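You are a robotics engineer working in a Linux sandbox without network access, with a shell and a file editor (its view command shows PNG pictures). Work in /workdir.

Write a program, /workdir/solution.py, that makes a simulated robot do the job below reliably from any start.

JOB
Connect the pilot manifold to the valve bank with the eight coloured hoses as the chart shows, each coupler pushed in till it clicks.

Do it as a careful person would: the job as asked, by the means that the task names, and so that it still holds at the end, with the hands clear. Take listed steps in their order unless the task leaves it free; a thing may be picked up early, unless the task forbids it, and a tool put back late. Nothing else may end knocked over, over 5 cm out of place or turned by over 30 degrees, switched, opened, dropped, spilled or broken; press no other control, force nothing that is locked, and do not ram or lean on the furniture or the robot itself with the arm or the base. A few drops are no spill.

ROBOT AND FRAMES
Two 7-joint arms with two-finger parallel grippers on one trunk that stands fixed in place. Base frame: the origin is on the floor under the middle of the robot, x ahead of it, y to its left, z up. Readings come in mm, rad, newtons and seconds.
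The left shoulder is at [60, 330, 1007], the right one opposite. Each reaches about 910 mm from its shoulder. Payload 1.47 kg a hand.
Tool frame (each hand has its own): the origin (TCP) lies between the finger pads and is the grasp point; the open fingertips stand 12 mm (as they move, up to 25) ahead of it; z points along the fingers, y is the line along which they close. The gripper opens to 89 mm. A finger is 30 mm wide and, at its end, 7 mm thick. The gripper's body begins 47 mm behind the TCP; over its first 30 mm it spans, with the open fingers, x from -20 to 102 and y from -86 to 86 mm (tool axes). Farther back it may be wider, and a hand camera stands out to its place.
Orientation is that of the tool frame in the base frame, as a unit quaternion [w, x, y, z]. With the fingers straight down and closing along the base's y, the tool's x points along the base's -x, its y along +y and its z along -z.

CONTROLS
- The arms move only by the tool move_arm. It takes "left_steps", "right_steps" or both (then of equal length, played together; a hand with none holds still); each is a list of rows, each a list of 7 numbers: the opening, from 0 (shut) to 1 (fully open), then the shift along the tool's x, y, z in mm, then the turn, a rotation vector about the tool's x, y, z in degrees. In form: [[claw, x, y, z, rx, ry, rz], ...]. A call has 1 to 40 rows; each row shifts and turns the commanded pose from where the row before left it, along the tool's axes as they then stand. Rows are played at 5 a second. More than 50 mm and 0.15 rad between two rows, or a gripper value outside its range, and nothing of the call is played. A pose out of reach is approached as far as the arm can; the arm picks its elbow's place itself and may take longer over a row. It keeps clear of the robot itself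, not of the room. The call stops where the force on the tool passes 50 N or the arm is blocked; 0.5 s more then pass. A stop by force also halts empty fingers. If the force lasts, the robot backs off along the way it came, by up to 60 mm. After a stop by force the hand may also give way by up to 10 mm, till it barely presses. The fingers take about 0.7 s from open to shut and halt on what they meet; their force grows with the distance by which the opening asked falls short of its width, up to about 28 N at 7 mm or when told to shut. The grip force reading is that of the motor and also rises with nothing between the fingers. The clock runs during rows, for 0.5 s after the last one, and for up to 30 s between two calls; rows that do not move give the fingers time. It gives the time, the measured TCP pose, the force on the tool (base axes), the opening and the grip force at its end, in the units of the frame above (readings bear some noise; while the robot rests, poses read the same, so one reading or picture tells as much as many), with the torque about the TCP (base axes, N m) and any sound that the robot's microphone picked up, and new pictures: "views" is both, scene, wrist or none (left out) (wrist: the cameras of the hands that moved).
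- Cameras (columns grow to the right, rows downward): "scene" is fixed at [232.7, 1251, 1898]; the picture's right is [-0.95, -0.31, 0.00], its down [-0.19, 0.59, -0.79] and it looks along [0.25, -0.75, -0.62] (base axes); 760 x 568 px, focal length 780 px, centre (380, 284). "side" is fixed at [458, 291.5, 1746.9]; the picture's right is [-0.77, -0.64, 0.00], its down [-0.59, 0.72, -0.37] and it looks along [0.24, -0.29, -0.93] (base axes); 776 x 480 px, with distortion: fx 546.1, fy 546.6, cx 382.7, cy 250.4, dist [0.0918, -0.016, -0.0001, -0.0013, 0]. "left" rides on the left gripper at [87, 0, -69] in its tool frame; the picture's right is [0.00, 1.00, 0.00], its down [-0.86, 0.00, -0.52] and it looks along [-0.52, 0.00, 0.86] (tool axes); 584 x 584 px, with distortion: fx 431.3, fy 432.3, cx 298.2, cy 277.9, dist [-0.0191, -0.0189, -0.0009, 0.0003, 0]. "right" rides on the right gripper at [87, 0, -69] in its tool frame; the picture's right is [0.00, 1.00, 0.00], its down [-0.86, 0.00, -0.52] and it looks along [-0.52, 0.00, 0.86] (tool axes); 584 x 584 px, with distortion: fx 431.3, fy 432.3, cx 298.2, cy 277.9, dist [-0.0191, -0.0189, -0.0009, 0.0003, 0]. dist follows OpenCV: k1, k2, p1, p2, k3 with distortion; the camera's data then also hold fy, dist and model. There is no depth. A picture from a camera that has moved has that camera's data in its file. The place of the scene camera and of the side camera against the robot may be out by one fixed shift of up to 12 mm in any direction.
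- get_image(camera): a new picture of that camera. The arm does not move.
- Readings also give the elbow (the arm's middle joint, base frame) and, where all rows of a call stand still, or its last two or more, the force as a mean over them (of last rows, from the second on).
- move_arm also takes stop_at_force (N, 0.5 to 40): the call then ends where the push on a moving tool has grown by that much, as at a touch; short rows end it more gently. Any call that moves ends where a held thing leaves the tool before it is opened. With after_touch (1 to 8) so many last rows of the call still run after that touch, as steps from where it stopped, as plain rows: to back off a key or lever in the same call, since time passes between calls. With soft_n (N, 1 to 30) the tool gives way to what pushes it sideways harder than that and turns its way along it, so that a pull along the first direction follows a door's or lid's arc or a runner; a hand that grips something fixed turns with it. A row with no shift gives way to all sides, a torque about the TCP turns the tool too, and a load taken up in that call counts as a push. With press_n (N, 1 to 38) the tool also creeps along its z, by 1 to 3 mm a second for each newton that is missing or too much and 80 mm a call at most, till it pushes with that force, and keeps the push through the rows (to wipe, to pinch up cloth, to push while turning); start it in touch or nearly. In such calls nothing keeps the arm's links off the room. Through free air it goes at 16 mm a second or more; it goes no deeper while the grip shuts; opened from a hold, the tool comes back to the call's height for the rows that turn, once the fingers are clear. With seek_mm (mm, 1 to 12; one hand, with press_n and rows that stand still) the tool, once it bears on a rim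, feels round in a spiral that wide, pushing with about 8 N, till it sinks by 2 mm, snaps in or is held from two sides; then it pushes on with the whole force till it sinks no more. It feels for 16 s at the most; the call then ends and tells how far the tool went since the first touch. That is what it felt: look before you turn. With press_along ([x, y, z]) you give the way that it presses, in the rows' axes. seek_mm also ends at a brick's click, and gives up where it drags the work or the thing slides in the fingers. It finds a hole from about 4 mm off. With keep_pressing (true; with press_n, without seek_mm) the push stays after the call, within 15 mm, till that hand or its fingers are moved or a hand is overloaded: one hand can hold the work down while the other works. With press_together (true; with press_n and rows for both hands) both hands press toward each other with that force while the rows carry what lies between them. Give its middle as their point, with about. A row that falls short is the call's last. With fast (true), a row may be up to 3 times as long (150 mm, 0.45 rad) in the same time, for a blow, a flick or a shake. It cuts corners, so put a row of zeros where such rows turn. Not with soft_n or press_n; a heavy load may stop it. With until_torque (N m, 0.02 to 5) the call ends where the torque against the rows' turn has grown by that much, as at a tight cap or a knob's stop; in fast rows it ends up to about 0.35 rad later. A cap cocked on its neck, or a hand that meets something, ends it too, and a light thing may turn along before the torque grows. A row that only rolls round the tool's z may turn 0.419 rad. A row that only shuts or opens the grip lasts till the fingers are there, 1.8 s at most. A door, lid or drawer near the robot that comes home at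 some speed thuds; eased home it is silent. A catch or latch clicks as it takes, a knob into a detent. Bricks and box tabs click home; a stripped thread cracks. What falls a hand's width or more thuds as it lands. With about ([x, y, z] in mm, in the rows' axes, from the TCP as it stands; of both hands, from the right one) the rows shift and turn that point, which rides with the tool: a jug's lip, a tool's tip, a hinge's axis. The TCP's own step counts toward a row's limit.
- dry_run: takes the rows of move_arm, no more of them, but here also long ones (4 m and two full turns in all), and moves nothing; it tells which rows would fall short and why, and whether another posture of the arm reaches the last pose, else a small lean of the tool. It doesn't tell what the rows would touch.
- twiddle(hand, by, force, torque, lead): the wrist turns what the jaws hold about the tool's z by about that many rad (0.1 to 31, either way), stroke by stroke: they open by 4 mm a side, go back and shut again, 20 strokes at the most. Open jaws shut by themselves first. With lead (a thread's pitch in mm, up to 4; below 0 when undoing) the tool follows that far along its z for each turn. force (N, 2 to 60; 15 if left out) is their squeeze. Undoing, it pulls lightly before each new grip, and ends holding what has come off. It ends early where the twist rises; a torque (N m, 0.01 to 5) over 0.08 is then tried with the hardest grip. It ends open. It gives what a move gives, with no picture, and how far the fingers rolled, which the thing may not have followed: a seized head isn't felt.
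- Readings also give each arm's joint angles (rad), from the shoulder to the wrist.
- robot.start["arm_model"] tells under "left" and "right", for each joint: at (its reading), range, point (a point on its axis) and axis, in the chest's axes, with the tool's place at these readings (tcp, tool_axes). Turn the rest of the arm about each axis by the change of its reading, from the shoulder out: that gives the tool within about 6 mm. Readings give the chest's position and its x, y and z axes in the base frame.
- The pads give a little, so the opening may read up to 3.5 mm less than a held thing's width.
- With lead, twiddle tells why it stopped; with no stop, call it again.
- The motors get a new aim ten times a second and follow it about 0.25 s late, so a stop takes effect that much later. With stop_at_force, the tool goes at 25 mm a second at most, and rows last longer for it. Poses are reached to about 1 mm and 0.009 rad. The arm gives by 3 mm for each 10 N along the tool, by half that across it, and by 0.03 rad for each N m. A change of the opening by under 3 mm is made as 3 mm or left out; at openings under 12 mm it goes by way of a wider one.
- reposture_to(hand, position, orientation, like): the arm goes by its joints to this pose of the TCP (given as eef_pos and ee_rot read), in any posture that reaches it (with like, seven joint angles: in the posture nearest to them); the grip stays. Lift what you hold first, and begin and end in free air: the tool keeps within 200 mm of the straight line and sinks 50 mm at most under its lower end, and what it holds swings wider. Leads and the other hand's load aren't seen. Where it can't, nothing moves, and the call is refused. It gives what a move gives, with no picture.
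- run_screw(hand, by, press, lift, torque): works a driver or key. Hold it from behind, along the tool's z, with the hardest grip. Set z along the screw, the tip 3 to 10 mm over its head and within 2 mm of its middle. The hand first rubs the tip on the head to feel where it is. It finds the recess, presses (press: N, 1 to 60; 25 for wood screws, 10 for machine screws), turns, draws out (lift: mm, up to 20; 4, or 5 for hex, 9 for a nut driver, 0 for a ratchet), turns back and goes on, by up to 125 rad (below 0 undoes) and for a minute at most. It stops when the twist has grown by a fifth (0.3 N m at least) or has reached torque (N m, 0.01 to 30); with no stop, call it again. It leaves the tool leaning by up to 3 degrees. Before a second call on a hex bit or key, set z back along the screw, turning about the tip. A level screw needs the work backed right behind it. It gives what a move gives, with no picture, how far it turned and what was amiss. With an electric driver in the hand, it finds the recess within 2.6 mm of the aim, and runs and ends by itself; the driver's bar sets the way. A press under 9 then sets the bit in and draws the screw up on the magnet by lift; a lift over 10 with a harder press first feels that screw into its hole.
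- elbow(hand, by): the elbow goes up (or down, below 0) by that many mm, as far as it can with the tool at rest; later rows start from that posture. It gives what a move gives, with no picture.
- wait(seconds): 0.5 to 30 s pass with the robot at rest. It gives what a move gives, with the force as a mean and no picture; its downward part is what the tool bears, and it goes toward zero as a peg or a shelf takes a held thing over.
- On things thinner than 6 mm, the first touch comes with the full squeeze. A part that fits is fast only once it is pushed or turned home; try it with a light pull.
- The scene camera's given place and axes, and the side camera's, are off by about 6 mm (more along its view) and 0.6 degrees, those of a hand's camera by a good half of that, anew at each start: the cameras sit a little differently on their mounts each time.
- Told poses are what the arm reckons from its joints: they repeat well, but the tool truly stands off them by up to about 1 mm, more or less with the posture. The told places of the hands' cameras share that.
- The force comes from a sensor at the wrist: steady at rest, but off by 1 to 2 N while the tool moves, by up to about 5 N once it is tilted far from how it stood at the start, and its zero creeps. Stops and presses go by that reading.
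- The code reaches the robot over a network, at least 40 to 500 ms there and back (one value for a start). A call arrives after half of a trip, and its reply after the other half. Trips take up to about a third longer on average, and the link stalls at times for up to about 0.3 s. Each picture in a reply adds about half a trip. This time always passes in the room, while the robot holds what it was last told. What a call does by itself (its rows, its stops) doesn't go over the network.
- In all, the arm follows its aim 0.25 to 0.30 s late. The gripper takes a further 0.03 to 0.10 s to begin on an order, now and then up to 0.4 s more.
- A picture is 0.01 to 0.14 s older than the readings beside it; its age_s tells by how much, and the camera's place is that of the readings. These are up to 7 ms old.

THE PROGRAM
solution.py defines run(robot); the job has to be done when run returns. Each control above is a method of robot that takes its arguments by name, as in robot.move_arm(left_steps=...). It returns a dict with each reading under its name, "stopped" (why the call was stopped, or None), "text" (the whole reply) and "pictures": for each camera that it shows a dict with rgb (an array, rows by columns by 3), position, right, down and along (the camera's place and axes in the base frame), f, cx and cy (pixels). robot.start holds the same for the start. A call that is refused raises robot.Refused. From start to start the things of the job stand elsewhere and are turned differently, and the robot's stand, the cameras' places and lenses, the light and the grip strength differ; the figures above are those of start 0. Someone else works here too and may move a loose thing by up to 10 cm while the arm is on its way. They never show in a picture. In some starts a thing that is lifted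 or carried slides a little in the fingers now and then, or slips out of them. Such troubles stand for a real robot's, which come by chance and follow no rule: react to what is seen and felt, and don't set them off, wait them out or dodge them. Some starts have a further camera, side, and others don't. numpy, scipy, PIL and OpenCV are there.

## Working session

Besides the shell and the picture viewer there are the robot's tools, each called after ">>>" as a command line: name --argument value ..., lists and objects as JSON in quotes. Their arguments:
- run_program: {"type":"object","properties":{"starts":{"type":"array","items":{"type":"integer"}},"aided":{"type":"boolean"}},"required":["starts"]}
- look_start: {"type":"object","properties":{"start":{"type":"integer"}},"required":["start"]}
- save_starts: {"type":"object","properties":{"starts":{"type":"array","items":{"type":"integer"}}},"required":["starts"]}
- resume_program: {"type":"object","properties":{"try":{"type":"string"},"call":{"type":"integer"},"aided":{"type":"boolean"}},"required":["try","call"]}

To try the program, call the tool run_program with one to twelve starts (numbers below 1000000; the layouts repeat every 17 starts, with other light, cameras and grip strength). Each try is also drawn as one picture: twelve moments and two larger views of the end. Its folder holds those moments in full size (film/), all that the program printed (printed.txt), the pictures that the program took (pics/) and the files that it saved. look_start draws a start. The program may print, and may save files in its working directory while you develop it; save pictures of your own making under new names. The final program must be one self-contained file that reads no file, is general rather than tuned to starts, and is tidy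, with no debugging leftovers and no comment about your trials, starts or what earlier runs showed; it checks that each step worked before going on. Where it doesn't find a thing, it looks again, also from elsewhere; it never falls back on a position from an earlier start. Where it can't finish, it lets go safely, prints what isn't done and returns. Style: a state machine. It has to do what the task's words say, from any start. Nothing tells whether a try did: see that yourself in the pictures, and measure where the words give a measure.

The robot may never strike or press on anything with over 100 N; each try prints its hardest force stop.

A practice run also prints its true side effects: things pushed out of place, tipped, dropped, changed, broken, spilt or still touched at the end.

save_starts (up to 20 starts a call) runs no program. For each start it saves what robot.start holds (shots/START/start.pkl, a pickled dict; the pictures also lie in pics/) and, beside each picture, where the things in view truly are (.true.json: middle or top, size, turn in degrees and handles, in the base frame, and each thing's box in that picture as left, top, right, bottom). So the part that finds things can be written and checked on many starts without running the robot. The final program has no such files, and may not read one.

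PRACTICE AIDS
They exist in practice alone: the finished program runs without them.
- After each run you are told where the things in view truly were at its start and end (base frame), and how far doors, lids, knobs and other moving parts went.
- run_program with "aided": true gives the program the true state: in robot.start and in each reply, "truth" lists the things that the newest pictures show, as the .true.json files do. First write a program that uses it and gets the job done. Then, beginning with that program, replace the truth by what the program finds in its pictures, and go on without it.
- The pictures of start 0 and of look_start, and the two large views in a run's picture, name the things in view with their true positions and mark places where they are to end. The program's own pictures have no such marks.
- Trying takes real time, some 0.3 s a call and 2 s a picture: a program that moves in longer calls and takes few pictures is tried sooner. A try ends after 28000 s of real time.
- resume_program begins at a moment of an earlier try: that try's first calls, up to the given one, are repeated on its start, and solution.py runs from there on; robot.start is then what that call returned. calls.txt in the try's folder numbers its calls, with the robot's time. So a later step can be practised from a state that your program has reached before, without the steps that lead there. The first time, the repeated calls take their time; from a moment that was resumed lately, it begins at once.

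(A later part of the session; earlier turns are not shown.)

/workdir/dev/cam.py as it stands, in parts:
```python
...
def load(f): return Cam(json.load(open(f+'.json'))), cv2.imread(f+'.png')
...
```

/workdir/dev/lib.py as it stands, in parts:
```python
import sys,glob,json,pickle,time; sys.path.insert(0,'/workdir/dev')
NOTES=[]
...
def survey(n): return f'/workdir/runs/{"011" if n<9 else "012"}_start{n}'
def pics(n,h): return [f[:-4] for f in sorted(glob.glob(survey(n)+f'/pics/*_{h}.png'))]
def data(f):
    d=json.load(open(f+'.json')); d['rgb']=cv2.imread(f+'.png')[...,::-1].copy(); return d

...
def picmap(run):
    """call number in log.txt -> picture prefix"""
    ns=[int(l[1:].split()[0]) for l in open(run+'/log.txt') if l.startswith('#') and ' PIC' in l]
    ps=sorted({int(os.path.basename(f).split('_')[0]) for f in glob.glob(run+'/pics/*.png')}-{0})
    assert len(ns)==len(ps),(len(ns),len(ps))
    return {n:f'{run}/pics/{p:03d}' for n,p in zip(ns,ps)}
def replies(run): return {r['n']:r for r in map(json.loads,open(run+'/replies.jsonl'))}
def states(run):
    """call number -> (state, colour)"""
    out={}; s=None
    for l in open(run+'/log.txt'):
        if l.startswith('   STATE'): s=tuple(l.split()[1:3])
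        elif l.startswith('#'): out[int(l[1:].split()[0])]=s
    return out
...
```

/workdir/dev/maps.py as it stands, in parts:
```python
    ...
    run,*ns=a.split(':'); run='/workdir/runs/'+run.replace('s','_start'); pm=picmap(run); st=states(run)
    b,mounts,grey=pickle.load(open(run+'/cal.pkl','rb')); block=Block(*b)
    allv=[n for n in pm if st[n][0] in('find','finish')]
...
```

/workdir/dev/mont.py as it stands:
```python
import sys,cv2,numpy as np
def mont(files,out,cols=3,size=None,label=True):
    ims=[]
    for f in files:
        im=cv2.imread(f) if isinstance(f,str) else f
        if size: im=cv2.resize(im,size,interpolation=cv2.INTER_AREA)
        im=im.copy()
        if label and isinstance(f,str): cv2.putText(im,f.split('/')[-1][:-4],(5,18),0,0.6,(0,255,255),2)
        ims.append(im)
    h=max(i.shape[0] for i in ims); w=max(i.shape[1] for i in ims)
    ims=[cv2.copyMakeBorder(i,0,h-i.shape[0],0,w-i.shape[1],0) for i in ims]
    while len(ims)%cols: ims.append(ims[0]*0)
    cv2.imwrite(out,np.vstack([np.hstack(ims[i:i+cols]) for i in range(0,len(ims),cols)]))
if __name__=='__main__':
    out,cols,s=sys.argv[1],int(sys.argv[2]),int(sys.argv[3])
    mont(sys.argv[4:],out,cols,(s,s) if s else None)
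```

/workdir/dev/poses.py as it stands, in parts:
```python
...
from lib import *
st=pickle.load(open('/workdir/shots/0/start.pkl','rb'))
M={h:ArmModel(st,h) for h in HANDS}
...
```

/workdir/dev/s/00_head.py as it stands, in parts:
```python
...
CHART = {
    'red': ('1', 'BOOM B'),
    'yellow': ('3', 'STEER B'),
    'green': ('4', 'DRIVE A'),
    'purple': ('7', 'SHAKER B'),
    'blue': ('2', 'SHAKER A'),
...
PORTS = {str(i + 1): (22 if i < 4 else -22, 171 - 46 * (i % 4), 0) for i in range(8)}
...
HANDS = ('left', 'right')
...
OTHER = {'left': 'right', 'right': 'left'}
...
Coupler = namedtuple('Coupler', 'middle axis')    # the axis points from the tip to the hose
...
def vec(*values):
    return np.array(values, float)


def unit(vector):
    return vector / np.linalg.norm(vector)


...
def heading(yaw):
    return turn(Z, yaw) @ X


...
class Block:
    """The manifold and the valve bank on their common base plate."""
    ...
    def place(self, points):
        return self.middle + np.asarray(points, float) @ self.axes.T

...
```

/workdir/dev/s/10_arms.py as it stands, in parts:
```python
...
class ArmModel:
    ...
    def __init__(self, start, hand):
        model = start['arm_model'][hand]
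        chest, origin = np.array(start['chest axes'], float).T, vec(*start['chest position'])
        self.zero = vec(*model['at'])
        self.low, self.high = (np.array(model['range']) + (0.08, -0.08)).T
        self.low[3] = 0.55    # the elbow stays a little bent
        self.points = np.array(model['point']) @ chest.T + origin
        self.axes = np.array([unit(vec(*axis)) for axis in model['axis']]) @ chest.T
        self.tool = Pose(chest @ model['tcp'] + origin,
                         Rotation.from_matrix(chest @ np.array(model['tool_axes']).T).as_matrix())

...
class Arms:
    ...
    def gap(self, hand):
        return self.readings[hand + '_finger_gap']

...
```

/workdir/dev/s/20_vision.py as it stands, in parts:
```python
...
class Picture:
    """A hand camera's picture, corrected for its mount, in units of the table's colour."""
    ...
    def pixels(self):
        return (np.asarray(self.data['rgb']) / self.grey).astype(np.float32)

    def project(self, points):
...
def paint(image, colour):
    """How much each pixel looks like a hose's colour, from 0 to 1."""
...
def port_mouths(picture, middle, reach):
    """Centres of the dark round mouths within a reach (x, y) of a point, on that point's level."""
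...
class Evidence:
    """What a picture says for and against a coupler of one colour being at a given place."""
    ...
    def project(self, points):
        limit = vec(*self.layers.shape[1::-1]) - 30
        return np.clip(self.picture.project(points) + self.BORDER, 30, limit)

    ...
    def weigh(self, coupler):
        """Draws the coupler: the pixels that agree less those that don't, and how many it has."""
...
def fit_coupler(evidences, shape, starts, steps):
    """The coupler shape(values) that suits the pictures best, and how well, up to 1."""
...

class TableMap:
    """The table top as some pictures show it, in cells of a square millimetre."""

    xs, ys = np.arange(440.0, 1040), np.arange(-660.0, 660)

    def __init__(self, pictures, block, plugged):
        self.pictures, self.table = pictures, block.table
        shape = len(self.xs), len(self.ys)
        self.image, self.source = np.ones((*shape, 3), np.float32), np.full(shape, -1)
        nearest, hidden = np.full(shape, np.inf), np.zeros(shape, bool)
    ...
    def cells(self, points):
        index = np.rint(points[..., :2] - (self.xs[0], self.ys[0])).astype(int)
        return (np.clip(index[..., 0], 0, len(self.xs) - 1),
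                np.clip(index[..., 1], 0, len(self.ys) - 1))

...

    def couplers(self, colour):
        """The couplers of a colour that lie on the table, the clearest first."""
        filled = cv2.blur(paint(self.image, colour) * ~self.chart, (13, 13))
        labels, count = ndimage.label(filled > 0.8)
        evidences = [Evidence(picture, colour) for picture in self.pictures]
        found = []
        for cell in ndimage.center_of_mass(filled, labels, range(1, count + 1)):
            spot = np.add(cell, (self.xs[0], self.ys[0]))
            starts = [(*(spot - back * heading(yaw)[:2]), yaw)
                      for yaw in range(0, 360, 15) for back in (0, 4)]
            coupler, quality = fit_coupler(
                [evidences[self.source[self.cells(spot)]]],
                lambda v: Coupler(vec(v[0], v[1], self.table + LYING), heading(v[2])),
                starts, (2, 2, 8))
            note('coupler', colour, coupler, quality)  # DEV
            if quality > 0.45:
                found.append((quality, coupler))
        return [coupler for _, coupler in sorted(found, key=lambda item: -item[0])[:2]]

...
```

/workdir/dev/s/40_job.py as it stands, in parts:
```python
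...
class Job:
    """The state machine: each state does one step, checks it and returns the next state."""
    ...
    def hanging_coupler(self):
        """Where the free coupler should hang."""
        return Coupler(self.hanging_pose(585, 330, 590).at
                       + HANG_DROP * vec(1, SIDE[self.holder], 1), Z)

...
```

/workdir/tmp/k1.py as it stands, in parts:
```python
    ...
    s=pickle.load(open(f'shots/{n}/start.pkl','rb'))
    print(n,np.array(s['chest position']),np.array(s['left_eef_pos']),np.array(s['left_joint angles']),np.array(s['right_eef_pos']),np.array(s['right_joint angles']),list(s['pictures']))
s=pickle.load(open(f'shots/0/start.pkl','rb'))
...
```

View /tmp/m.png

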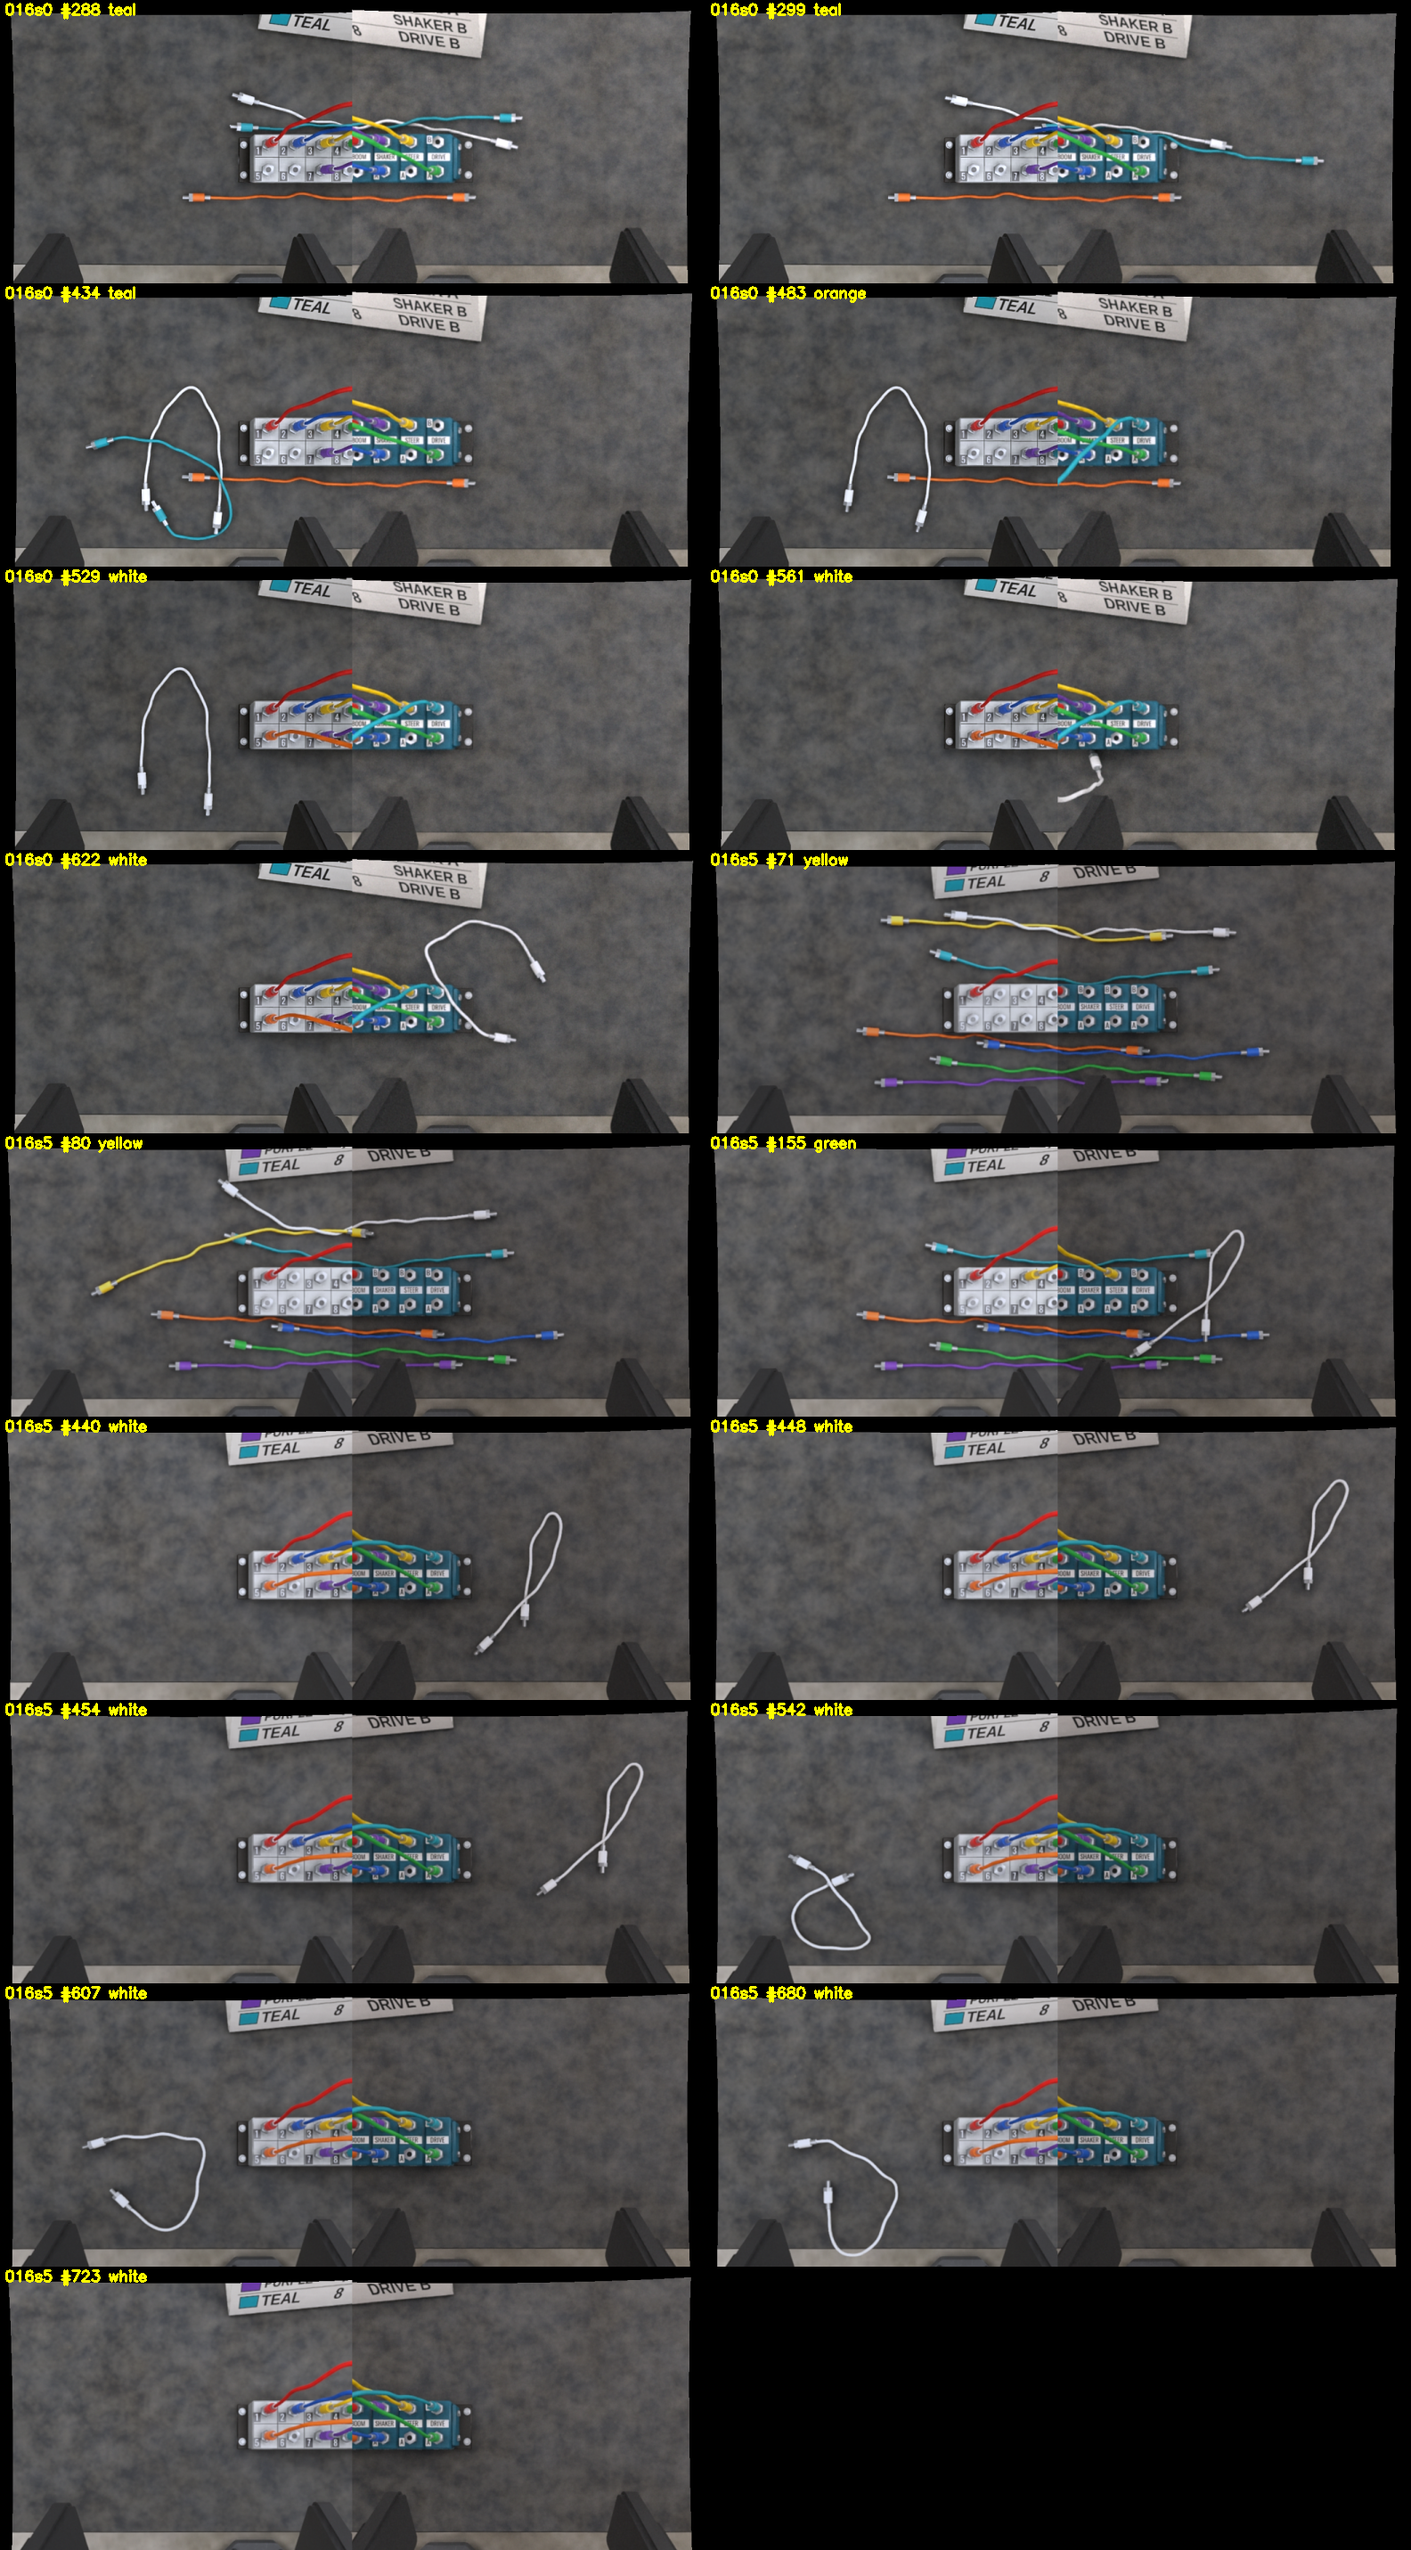

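```bash
cd /workdir && python3 - <<'E'
import sys; sys.path.insert(0,'/workdir/dev')
from lib import *
run='runs/016_start5'; R=replies(run); st=states(run)
for n in range(448,476):
    r=R[n]
    if 'time' in r: print(n,st[n][0],r['name'][:4],vec(*r['right_eef_pos']).round(),vec(*r['right_joint angles']),(r['stopped'] or '')[:40])
s=pickle.load(open('shots/0/start.pkl','rb')); print(s['arm_model']['left']['range'], s['arm_model']['right']['range'])
E
```

```text
448 find move [ 620. -299. 1130.] [-0.08 -0.12  0.14  1.92 -0.03  0.81  0.08] 
449 approach move [ 658. -375.  816.] [-0.16  0.74  0.04  1.41  0.16  1.18  0.72] 
450 approach move [ 668. -391.  815.] [ 0.    0.56 -0.07  1.77 -0.17  0.68  0.95] 
451 approach move [ 657. -376.  816.] [-0.17  0.73  0.04  1.41  0.16  1.17  0.72] 
452 back_off move [ 658. -376.  816.] [-0.17  0.73  0.04  1.41  0.16  1.17  0.72] 
453 back_off move [ 658. -380.  929.] [-0.17  0.63  0.03  1.25  0.15  1.43  0.76] 
454 find move [ 621. -299. 1130.] [-0.06 -0.11  0.12  1.91 -0.02  0.81  0.07] 
455 approach move [ 657. -376.  815.] [-0.15  0.73  0.02  1.41  0.17  1.17  0.72] 
456 approach move [ 651. -381.  930.] [ 0.97  1.48 -1.87  1.72  1.46  1.61  3.06] 
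457 approach move [ 652. -379.  930.] [ 0.94  1.58 -1.94  1.71  1.54  1.7   3.06] 
458 take move [ 657. -376.  772.] [ 0.61  1.64 -1.71  1.35  1.73  1.93  0.23] 
459 take move [ 657. -375.  767.] [ 0.61  1.64 -1.7   1.35  1.72  1.92  0.23] stopped in row 1 (right hand): the force
460 take move [ 657. -375.  768.] [ 0.61  1.64 -1.7   1.35  1.72  1.92  0.23] 
461 lift move [ 619. -472. 1218.] [ 0.93  1.71 -2.34  2.13  2.03  1.32 -2.69] 
462 hang repo [ 619. -472. 1218.] [ 0.93  1.71 -2.34  2.13  2.03  1.32 -2.69] 
463 hang repo [ 619. -472. 1218.] [ 0.93  1.71 -2.34  2.13  2.03  1.32 -2.69] 
464 hang repo [ 619. -471. 1218.] [ 0.93  1.71 -2.34  2.13  2.03  1.32 -2.69] 
465 hang move [ 619. -471. 1218.] [ 0.93  1.72 -2.34  2.13  2.03  1.32 -2.69] 
466 hang move [ 620. -469. 1231.] [ 0.92  1.69 -2.36  2.1   2.02  1.33 -2.7 ] 
467 hang move [ 620. -470. 1256.] [ 0.89  1.63 -2.4   2.04  1.97  1.34 -2.68] 
468 hang move [ 585. -331. 1330.] [ 1.04  1.6  -2.63  1.9   1.71  1.46 -2.44] 
472 catch move [ 585. -331. 1330.] [ 1.04  1.6  -2.63  1.9   1.71  1.46 -2.44] 
473 catch move [ 585. -331. 1330.] [ 1.04  1.6  -2.63  1.9   1.71  1.46 -2.44] 
474 catch move [ 585. -331. 1330.] [ 1.04  1.6  -2.63  1.9   1.71  1.46 -2.43] 
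475 catch move [ 585. -331. 1330.] [ 1.04  1.6  -2.63  1.9   1.71  1.46 -2.43] 
[[-3.05433, 3.05433], [-2.02458, 2.05949], [-3.05433, 3.05433], [-0.05236, 3.15905], [-3.05433, 3.05433], [-1.65806, 3.10669], [-3.05433, 3.05433]] [[-3.05433, 3.05433], [-2.02458, 2.05949], [-3.05433, 3.05433], [-0.05236, 3.15905], [-3.05433, 3.05433], [-1.65806, 3.10669], [-3.05433, 3.05433]]
```

```bash
cd /workdir && cat > /tmp/h2.py <<'E'
import sys; sys.path.insert(0,'/workdir/dev')
from lib import *
start=pickle.load(open('/workdir/shots/0/start.pkl','rb'))
class Rb: pass
Rb.start=start
out=[]
for s in (0,1,3,5,8,12):
    run=f'/workdir/runs/016_start{s}'; pm=picmap(run); st=states(run); R=replies(run)
    b,mounts,grey=pickle.load(open(run+'/cal.pkl','rb')); j=Job(Rb); j.block=Block(*b); line=[]
    for n in pm:
        if st[n][0]!='catch' or st.get(n+1,[0])[0]!='catch' or n+1 not in pm: continue
        c=st[n][1]; hand=[h for h in HANDS if os.path.exists(pm[n]+f'_{h}.png')][0]; j.holder=OTHER[hand]
        P=[Picture(data(pm[m]+'_'+hand),mounts[hand],grey[hand]) for m in (n,n+1)]
        ev=[Evidence(p,c) for p in P]
        ex=j.hanging_coupler()
        cp,q=fit_coupler(ev, lambda v: Coupler(ex.middle + v[:3], unit(vec(v[3], v[4], 57.3))),[(x, y, 0, 0, 0) for x in range(-30, 31, 5) for y in range(-30, 31, 5)], (3,) * 5)
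        g=np.mgrid[-16:17:2,-16:17:2,16:60:2].reshape(3,-1).T
        a=unit(np.cross(cp.axis,X)); pts=cp.middle+g@np.array([a,np.cross(cp.axis,a),cp.axis])
        sc={}
        for col in CHART:
            if col==c: continue
            m=np.ones(len(pts))
            for p in P:
                uv=p.project(pts); im=paint(p.pixels(),col)
                view=unit(np.cross(cp.axis,p.position-cp.middle))
                m*=ndimage.map_coordinates(im,uv.T[::-1],order=0)*(np.abs((pts-cp.middle)@view)>5)
            sc[col]=m.sum()
        best=max(sc,key=sc.get); d=cp.middle-ex.middle
        line.append(f"{n} {c[:3]} d{np.hypot(*d[:2]):.0f} z{cp.middle[2]:.0f} t{np.degrees(np.arccos(cp.axis[2])):.0f} q{q:.2f}"+(f' [{best} {sc[best]:.0f}]' if sc[best]>3 else ''))
    print(s,'; '.join(line),flush=True)
E
python3 /tmp/h2.py
```

```text
0 52 red d2 z861 t2 q0.64; 108 yel d3 z860 t1 q0.62; 154 gre d4 z857 t1 q0.47; 200 pur d4 z860 t1 q0.53; 258 blu d3 z858 t2 q0.53; 315 tea d26 z862 t16 q0.52 [white 77]; 340 tea d17 z857 t7 q0.51; 385 tea d2 z858 t2 q-0.16; 403 tea d11 z862 t15 q0.55; 421 tea d21 z851 t11 q-0.64; 450 tea d15 z860 t16 q0.54; 499 ora d6 z856 t7 q0.34; 545 whi d5 z864 t4 q0.50; 597 whi d78 z890 t31 q-0.38
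1 52 red d1 z860 t3 q0.60; 108 yel d4 z859 t1 q0.63; 155 gre d3 z856 t1 q0.46; 202 pur d2 z857 t1 q0.50; 259 blu d9 z853 t1 q0.51; 305 tea d3 z859 t2 q0.54; 355 ora d3 z859 t1 q0.58; 415 whi d3 z859 t2 q0.49; 443 whi d12 z858 t4 q0.41
3 53 red d2 z860 t2 q0.59; 109 yel d5 z860 t2 q0.60; 155 gre d2 z858 t3 q0.47; 201 pur d3 z859 t2 q0.51; 248 blu d2 z860 t2 q0.52; 305 tea d2 z860 t2 q0.49; 365 ora d3 z857 t1 q0.61; 420 whi d3 z858 t3 q0.55; 449 whi d11 z862 t1 q0.52; 486 whi d9 z860 t2 q0.50; 523 whi d5 z862 t4 q0.61; 561 whi d13 z862 t3 q0.56
5 41 red d2 z853 t1 q0.58; 96 yel d46 z860 t15 q0.60 [white 38]; 125 yel d20 z852 t2 q0.60; 171 gre d5 z856 t2 q0.44 [white 86]; 218 pur d3 z856 t2 q0.41; 265 blu d11 z841 t20 q-0.57 [white 28]; 283 blu d8 z853 t1 q0.50 [white 87]; 341 tea d31 z862 t2 q-0.29 [white 64]; 359 tea d3 z858 t3 q0.45 [white 101]; 409 ora d2 z855 t1 q0.59; 472 whi d7 z867 t4 q0.49; 493 whi d11 z866 t18 q-0.14; 511 whi d16 z864 t7 q0.10; 529 whi d21 z855 t4 q-0.09; 558 whi d18 z871 t5 q0.24; 576 whi d15 z865 t7 q0.11; 594 whi d17 z864 t5 q0.25; 623 whi d22 z862 t16 q0.09; 641 whi d16 z864 t4 q0.26; 659 whi d17 z865 t1 q0.27; 715 whi d51205 z-88360 t90 q-0.15
8 41 red d1 z861 t3 q0.60; 96 yel d3 z858 t1 q0.58 [white 15]; 142 gre d2 z857 t2 q0.46 [white 7]; 188 pur d2 z857 t1 q0.51; 234 blu d3 z857 t1 q0.52 [white 14]; 291 tea d2 z861 t3 q0.47 [white 49]; 351 ora d2 z859 t2 q0.60; 397 whi d4 z856 t5 q0.41
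12 41 red d0 z860 t2 q0.59; 100 yel d3 z860 t2 q0.59; 147 gre d4 z857 t1 q0.49 [white 16]; 193 pur d4 z858 t2 q0.50; 239 blu d4 z857 t1 q0.52 [white 13]; 285 tea d3 z862 t5 q0.42; 312 tea d58 z849 t5 q0.50; 348 tea d11 z860 t8 q0.01; 366 tea d12 z863 t7 q-0.00 [white 4]; 384 tea d12 z861 t9 q0.00 [white 4]; 413 tea d9 z864 t15 q0.54; 462 ora d4 z858 t1 q0.57; 522 whi d4 z860 t5 q-0.06
```

```bash
cd /workdir && python3 - <<'E'
import sys; sys.path.insert(0,'/workdir/dev')
from lib import *
for s,ns in ((0,(52,340,385,403,421,450)),(3,(449,486)),(5,(265,283,341,493,511,558,576,623)),(12,(312,348,366,413,522))):
    run=f'runs/016_start{s}'; R=replies(run); pm=picmap(run)
    for n in ns:
        h=OTHER[[h for h in HANDS if os.path.exists(pm[n]+f'_{h}.png')][0]]
        a,b,c=R[n-6],R[n-5],R[n-4]
        print(s,n,h[0],'z %.0f %.0f'%(a[h+'_eef_pos'][2]-740,b[h+'_eef_pos'][2]-740),'dt %.1f %.1f'%(b['time']-a['time'],c['time']-b['time']),vec(*b[h+'_joint angles']),vec(*c[h+'_joint angles'])[4:],c[h+'_finger_gap'])
E
```

```text
0 52 l z 492 517 dt 8.7 5.2 [-0.33 -0.27  0.04  2.08 -0.85  0.19 -1.19] [-0.77  0.59 -1.14] 16.3
0 340 r z 493 517 dt 8.6 5.1 [-0.03 -0.27 -0.22  2.06 -1.02  0.24 -1.09] [-0.94  0.67 -1.03] 16.3
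0 385 l z 492 517 dt 8.7 5.2 [-0.02 -0.27 -0.23  2.05 -0.98  0.25 -1.12] [-0.93  0.67 -1.03] 15.7
0 403 l z 517 527 dt 3.7 5.1 [-0.01 -0.27 -0.23  2.04 -0.95  0.26 -1.15] [-0.94  0.68 -1.03] 15.7
0 421 l z 517 538 dt 7.4 5.1 [ 0.01 -0.28 -0.24  2.01 -0.91  0.29 -1.19] [-0.94  0.66 -1.03] 15.4
0 450 l z 492 517 dt 8.5 5.2 [-0.39 -0.27  0.1   2.08 -0.78  0.17 -1.25] [-0.72  0.58 -1.16] 14.4
3 449 l z 494 517 dt 8.0 5.0 [-0.03 -0.27 -0.22  2.05 -1.    0.26 -1.09] [-0.93  0.66 -1.04] 15.5
3 486 l z 493 518 dt 8.4 5.0 [-0.45 -0.28  0.16  2.08 -0.77  0.17 -1.24] [-0.69  0.56 -1.19] 16.5
5 265 r z 491 516 dt 8.5 5.0 [-0.37 -0.27  0.08  2.08 -0.82  0.18 -1.21] [-0.75  0.59 -1.15] 14.4
5 283 r z 516 526 dt 3.9 5.0 [-0.01 -0.28 -0.23  2.04 -0.97  0.27 -1.13] [-0.94  0.67 -1.04] 14.4
5 341 r z 492 514 dt 8.0 5.1 [-0.35 -0.27  0.05  2.09 -0.86  0.17 -1.18] [-0.78  0.59 -1.12] 16.4
5 493 l z 492 516 dt 8.4 5.1 [-0.03 -0.27 -0.21  2.06 -1.02  0.25 -1.08] [-0.93  0.67 -1.05] 15.6
5 511 l z 516 525 dt 3.6 5.1 [-0.02 -0.27 -0.23  2.04 -0.97  0.26 -1.13] [-0.94  0.68 -1.03] 15.2
5 558 l z 492 516 dt 8.3 5.1 [-0.22 -0.27 -0.06  2.07 -0.89  0.2  -1.17] [-0.83  0.61 -1.1 ] 14.4
5 576 l z 516 526 dt 3.9 5.0 [-0.   -0.28 -0.24  2.04 -0.97  0.27 -1.13] [-0.94  0.68 -1.03] 14.4
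5 623 l z 492 515 dt 8.3 5.0 [-0.35 -0.27  0.06  2.08 -0.82  0.18 -1.22] [-0.77  0.57 -1.13] 16.4
12 312 l z 492 517 dt 8.4 5.0 [-0.02 -0.27 -0.23  2.06 -1.02  0.24 -1.08] [-0.94  0.69 -1.04] 14.4
12 348 r z 493 516 dt 8.2 5.0 [-0.03 -0.27 -0.22  2.06 -1.    0.24 -1.09] [-0.92  0.68 -1.06] 16.0
12 366 r z 518 527 dt 3.8 5.0 [-0.01 -0.28 -0.23  2.04 -0.96  0.26 -1.13] [-0.93  0.68 -1.04] 15.6
12 413 r z 493 516 dt 8.4 5.0 [-0.42 -0.27  0.13  2.08 -0.79  0.17 -1.24] [-0.71  0.57 -1.17] 14.8
12 522 l z 493 516 dt 8.4 5.0 [-1.42  1.35  2.29  2.05 -2.11  1.52 -1.07] [-1.96  1.75 -0.93] 16.4
```

```bash
cd /workdir && python3 - <<'E'
p='dev/s/20_vision.py'; s=open(p).read()
s=s.replace('''    def couplers(self, colour):
        """The couplers of a colour that lie on the table, the clearest first."""
        filled = cv2.blur(paint(self.image, colour) * ~self.chart, (13, 13))
''','''    def likely_headings(self, painted, spot):
        """The headings that a hose may leave a sleeve in: not those that have it at the back."""
        yaws = np.arange(0, 360, 5)
        rays = spot + np.multiply.outer(np.arange(33, 50), [heading(yaw)[:2] for yaw in yaws])
        hose = ndimage.maximum_filter(painted[self.cells(rays)].mean(axis=0), 9, mode='wrap')
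        return yaws[(hose > np.roll(hose, len(yaws) // 2) - 0.3) & (yaws % 15 == 0)]

    def couplers(self, colour):
        """The couplers of a colour that lie on the table, the clearest first."""
        painted = paint(self.image, colour) * ~self.chart
        filled = cv2.blur(painted, (13, 13))
''')
s=s.replace("for yaw in range(0, 360, 15) for back in (0, 4)]","for yaw in self.likely_headings(painted, spot) for back in (0, 4)]")
s=s.replace('''class TableMap:
''','''def round_neck(pictures, coupler, colour):
    """How much of a colour all pictures show close round the neck of a hanging coupler."""
    across = unit(np.cross(coupler.axis, X))
    grid = np.mgrid[-16:17:2, -16:17:2, 16:60:2].reshape(3, -1).T
    offsets = grid @ np.array([across, np.cross(coupler.axis, across), coupler.axis])
    share = np.ones(len(offsets))
    for picture in pictures:
        beside = np.abs(offsets @ unit(np.cross(coupler.axis, picture.position - coupler.middle)))
        pixels = picture.project(coupler.middle + offsets).T[::-1]
        share *= (beside > 5) * ndimage.map_coordinates(paint(picture.pixels(), colour), pixels,
                                                        order=0)
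    return share.sum()


class TableMap:
''')
open(p,'w').write(s)
E
cat > /tmp/w.py <<'E'
import sys; sys.path.insert(0,'/workdir/dev')
from lib import *
for s in (0,1,3,5,8,12):
    run=f'/workdir/runs/016_start{s}'; pm=picmap(run); st=states(run); R=replies(run)
    b,mounts,grey=pickle.load(open(run+'/cal.pkl','rb')); block=Block(*b); line=[]
    for n in [n for n in pm if st[n][0] in('find','approach') and st[n][1]=='white'][:14]:
        P=[Picture(data(pm[n]+'_'+h),mounts[h],grey[h]) for h in HANDS if os.path.exists(pm[n]+f'_{h}.png')]
        NOTES.clear(); m=TableMap(P,block,list(CHART)[:7]); m.couplers('white')
        line.append(f'#{n}'+''.join(' (%.0f %.0f y%.0f q%.2f)'%(*a[2].middle[:2],np.degrees(np.arctan2(a[2].axis[1],a[2].axis[0])),a[3]) for a in NOTES if a[3]>.3))
    print(s,' '.join(line),flush=True)
    n=max(n for n in pm if st[n][0] in('find','finish')); P=[Picture(data(pm[n]+'_'+h),mounts[h],grey[h]) for h in HANDS]
    print('   ',n,[(c[:3],[round(max(np.divide(*Evidence(p,c).weigh(Coupler(block.place(PORTS[k])+14*Z,Z))) for p in P),2).item() for k in CHART[c]]) for c in CHART],[((port_mouths(p,block.middle,(60,220))-block.middle)@block.axes)[:,:2].round().tolist() for p in P])
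E
python3 /tmp/w.py; grep -h -o 'STOP [^|]*' runs/016_*/log.txt | sed -E 's/[0-9.]+/N/g' | sort | uniq -c
```

```text
0 #529 (561 270 y-3 q0.73) (599 393 y3 q0.74) #530 (558 269 y-4 q0.52) (598 394 y3 q0.81) #561 (636 -70 y-162 q0.52) #562 (631 -88 y-166 q0.71) #563 (632 -88 y-167 q0.61) (904 -196 y-42 q0.37)
    622 [('red', [0.3, 0.0]), ('yel', [0.36, 0.0]), ('gre', [0.31, 0.27]), ('pur', [0.0, 0.35]), ('blu', [0.36, 0.57]), ('tea', [0.17, 0.03]), ('ora', [0.31, 0.0]), ('whi', [0.0, 0.0])] [[[-22.0, 125.0]], [[-25.0, -126.0]]]
1 #385 (829 201 y-88 q0.68) (844 -295 y93 q0.77) #386 (829 199 y-87 q0.73) (972 120 y91 q0.52) #397 (701 467 y-68 q0.71) (824 -10 y102 q0.58) #398 (701 467 y-68 q0.76) #399 (700 466 y-69 q0.67) #400 (701 466 y-69 q0.64) #458 (540 -247 y165 q0.40) #459 (649 -469 y-101 q0.32) (807 -613 y-99 q0.32) (840 -654 y136 q0.32) (997 -77 y86 q0.40) #460 (698 -652 y-166 q0.44) #461 (703 -652 y-165 q0.43) #467 (969 40 y-89 q0.31) #468 #469 (740 -657 y159 q0.30) (781 668 y119 q0.33) #470 (519 -651 y178 q0.59) (622 -649 y-3 q0.58)
    482 [('red', [0.28, 0.5]), ('yel', [0.39, 0.48]), ('gre', [0.3, 0.25]), ('pur', [0.27, 0.0]), ('blu', [0.34, 0.53]), ('tea', [0.22, 0.0]), ('ora', [0.34, 0.16]), ('whi', [0.0, 0.0])] [[[-22.0, 125.0]], [[-25.0, -125.0], [40.0, -30.0]]]
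3 #395 (833 195 y-94 q0.82) (835 -302 y91 q0.75) #396 (834 -301 y91 q0.77) #404 (703 -467 y63 q0.78) (831 8 y-101 q0.77) #405 (703 -467 y63 q0.71) (735 -685 y-31 q0.37) (775 -655 y158 q0.53) #470 (678 373 y-70 q0.78) (700 474 y-30 q0.75) #471 (634 655 y39 q0.38) (697 475 y-32 q0.79) #507 (655 378 y18 q0.76) (697 475 y-108 q0.74) #508 (697 474 y-108 q0.78) (1021 662 y118 q0.40)
    507 [('red', [0.31, 0.5]), ('yel', [0.47, 0.37]), ('gre', [0.36, 0.23]), ('pur', [0.27, 0.0]), ('blu', [0.37, 0.5]), ('tea', [0.27, 0.0]), ('ora', [0.35, 0.34]), ('whi', [0.0, 0.0])] [[[-22.0, 126.0]], [[-24.0, -125.0]]]
5 #440 (574 -248 y-46 q0.54) (635 -322 y-2 q0.55) #441 (634 -323 y-3 q0.70) #448 (650 -366 y-53 q0.61) (702 -468 y-1 q0.59) #449 (651 -367 y-53 q0.60) #450 (651 -367 y-54 q0.57) (702 -468 y-1 q0.68) #451 (651 -367 y-53 q0.69) #454 (651 -366 y-54 q0.61) (702 -468 y-0 q0.60) #455 (651 -367 y-54 q0.64) #456 (651 -367 y-54 q0.60) (703 -469 y-0 q0.48) (780 -673 y-52 q0.31) #457 (650 -367 y-53 q0.66) (703 -469 y-0 q0.56) #542 (663 407 y114 q0.64) (696 478 y-118 q0.76) #543 (661 413 y117 q0.52) (697 479 y-118 q0.65) (832 665 y153 q0.49) #607 (596 433 y-133 q0.74) (700 479 y-74 q0.71) #608 (699 478 y-74 q0.77)
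    723 [('red', [0.31, 0.44]), ('yel', [0.41, 0.43]), ('gre', [0.33, 0.19]), ('pur', [0.33, 0.0]), ('blu', [0.38, 0.47]), ('tea', [0.36, 0.0]), ('ora', [0.38, 0.2]), ('whi', [0.0, 0.0])] [[[-22.0, 125.0]], [[-33.0, -213.0], [-25.0, -125.0]]]
8 #381 (707 -392 y72 q0.79) #382 (677 -649 y152 q0.40) (706 -391 y72 q0.76) #418 (669 354 y54 q0.77) (694 474 y-83 q0.72) #419 (693 475 y-83 q0.73) #420 (695 475 y-83 q0.60) #421 (587 651 y-12 q0.43) (695 475 y-83 q0.66) #430 (669 354 y55 q0.72) (694 475 y-83 q0.62) #431 (670 353 y55 q0.77) #432 (668 353 y54 q0.59) #433 (670 353 y55 q0.75) #436 (669 354 y54 q0.72) (694 475 y-83 q0.59) #437 (694 474 y-83 q0.68) #438 (695 474 y-83 q0.62) #439 (694 475 y-83 q0.72)
    504 [('red', [0.28, 0.52]), ('yel', [0.39, 0.48]), ('gre', [0.35, 0.3]), ('pur', [0.27, 0.0]), ('blu', [0.36, 0.56]), ('tea', [0.23, 0.0]), ('ora', [0.36, 0.34]), ('whi', [0.0, 0.0])] [[[-21.0, 125.0]], [[-25.0, -125.0]]]
12 #492 (816 269 y-89 q0.75) (837 -227 y93 q0.65) #493 (815 269 y-87 q0.71) #504 (703 469 y-70 q0.69) (822 -14 y100 q0.38) #505 (702 469 y-70 q0.73) #506 (703 467 y-71 q0.67) #507 (703 467 y-71 q0.68)
    551 [('red', [0.31, 0.41]), ('yel', [0.43, 0.39]), ('gre', [0.35, 0.24]), ('pur', [0.3, 0.03]), ('blu', [0.37, 0.47]), ('tea', [0.27, 0.0]), ('ora', [0.36, 0.43]), ('whi', [0.0, 0.0])] [[[-22.0, 125.0]], [[-25.0, -126.0]]]
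     92 STOP TOUCH 
     84 STOP TOUCH HEARD snap 
      2 STOP stopped in row N (left hand): it sank and bears again, or is held from two sides; the commanded pose is now the measured one 
      1 STOP stopped in row N (left hand): the held thing left the tool; the commanded pose is now the measured one 
      1 STOP stopped in row N (left hand): the held thing left the tool; the commanded pose is now the measured one HEARD thud 
      7 STOP stopped in row N (right hand): it sank and bears again, or is held from two sides; the commanded pose is now the measured one 
      1 STOP stopped in row N (right hand): the held thing left the tool; the commanded pose is now the measured one 
```

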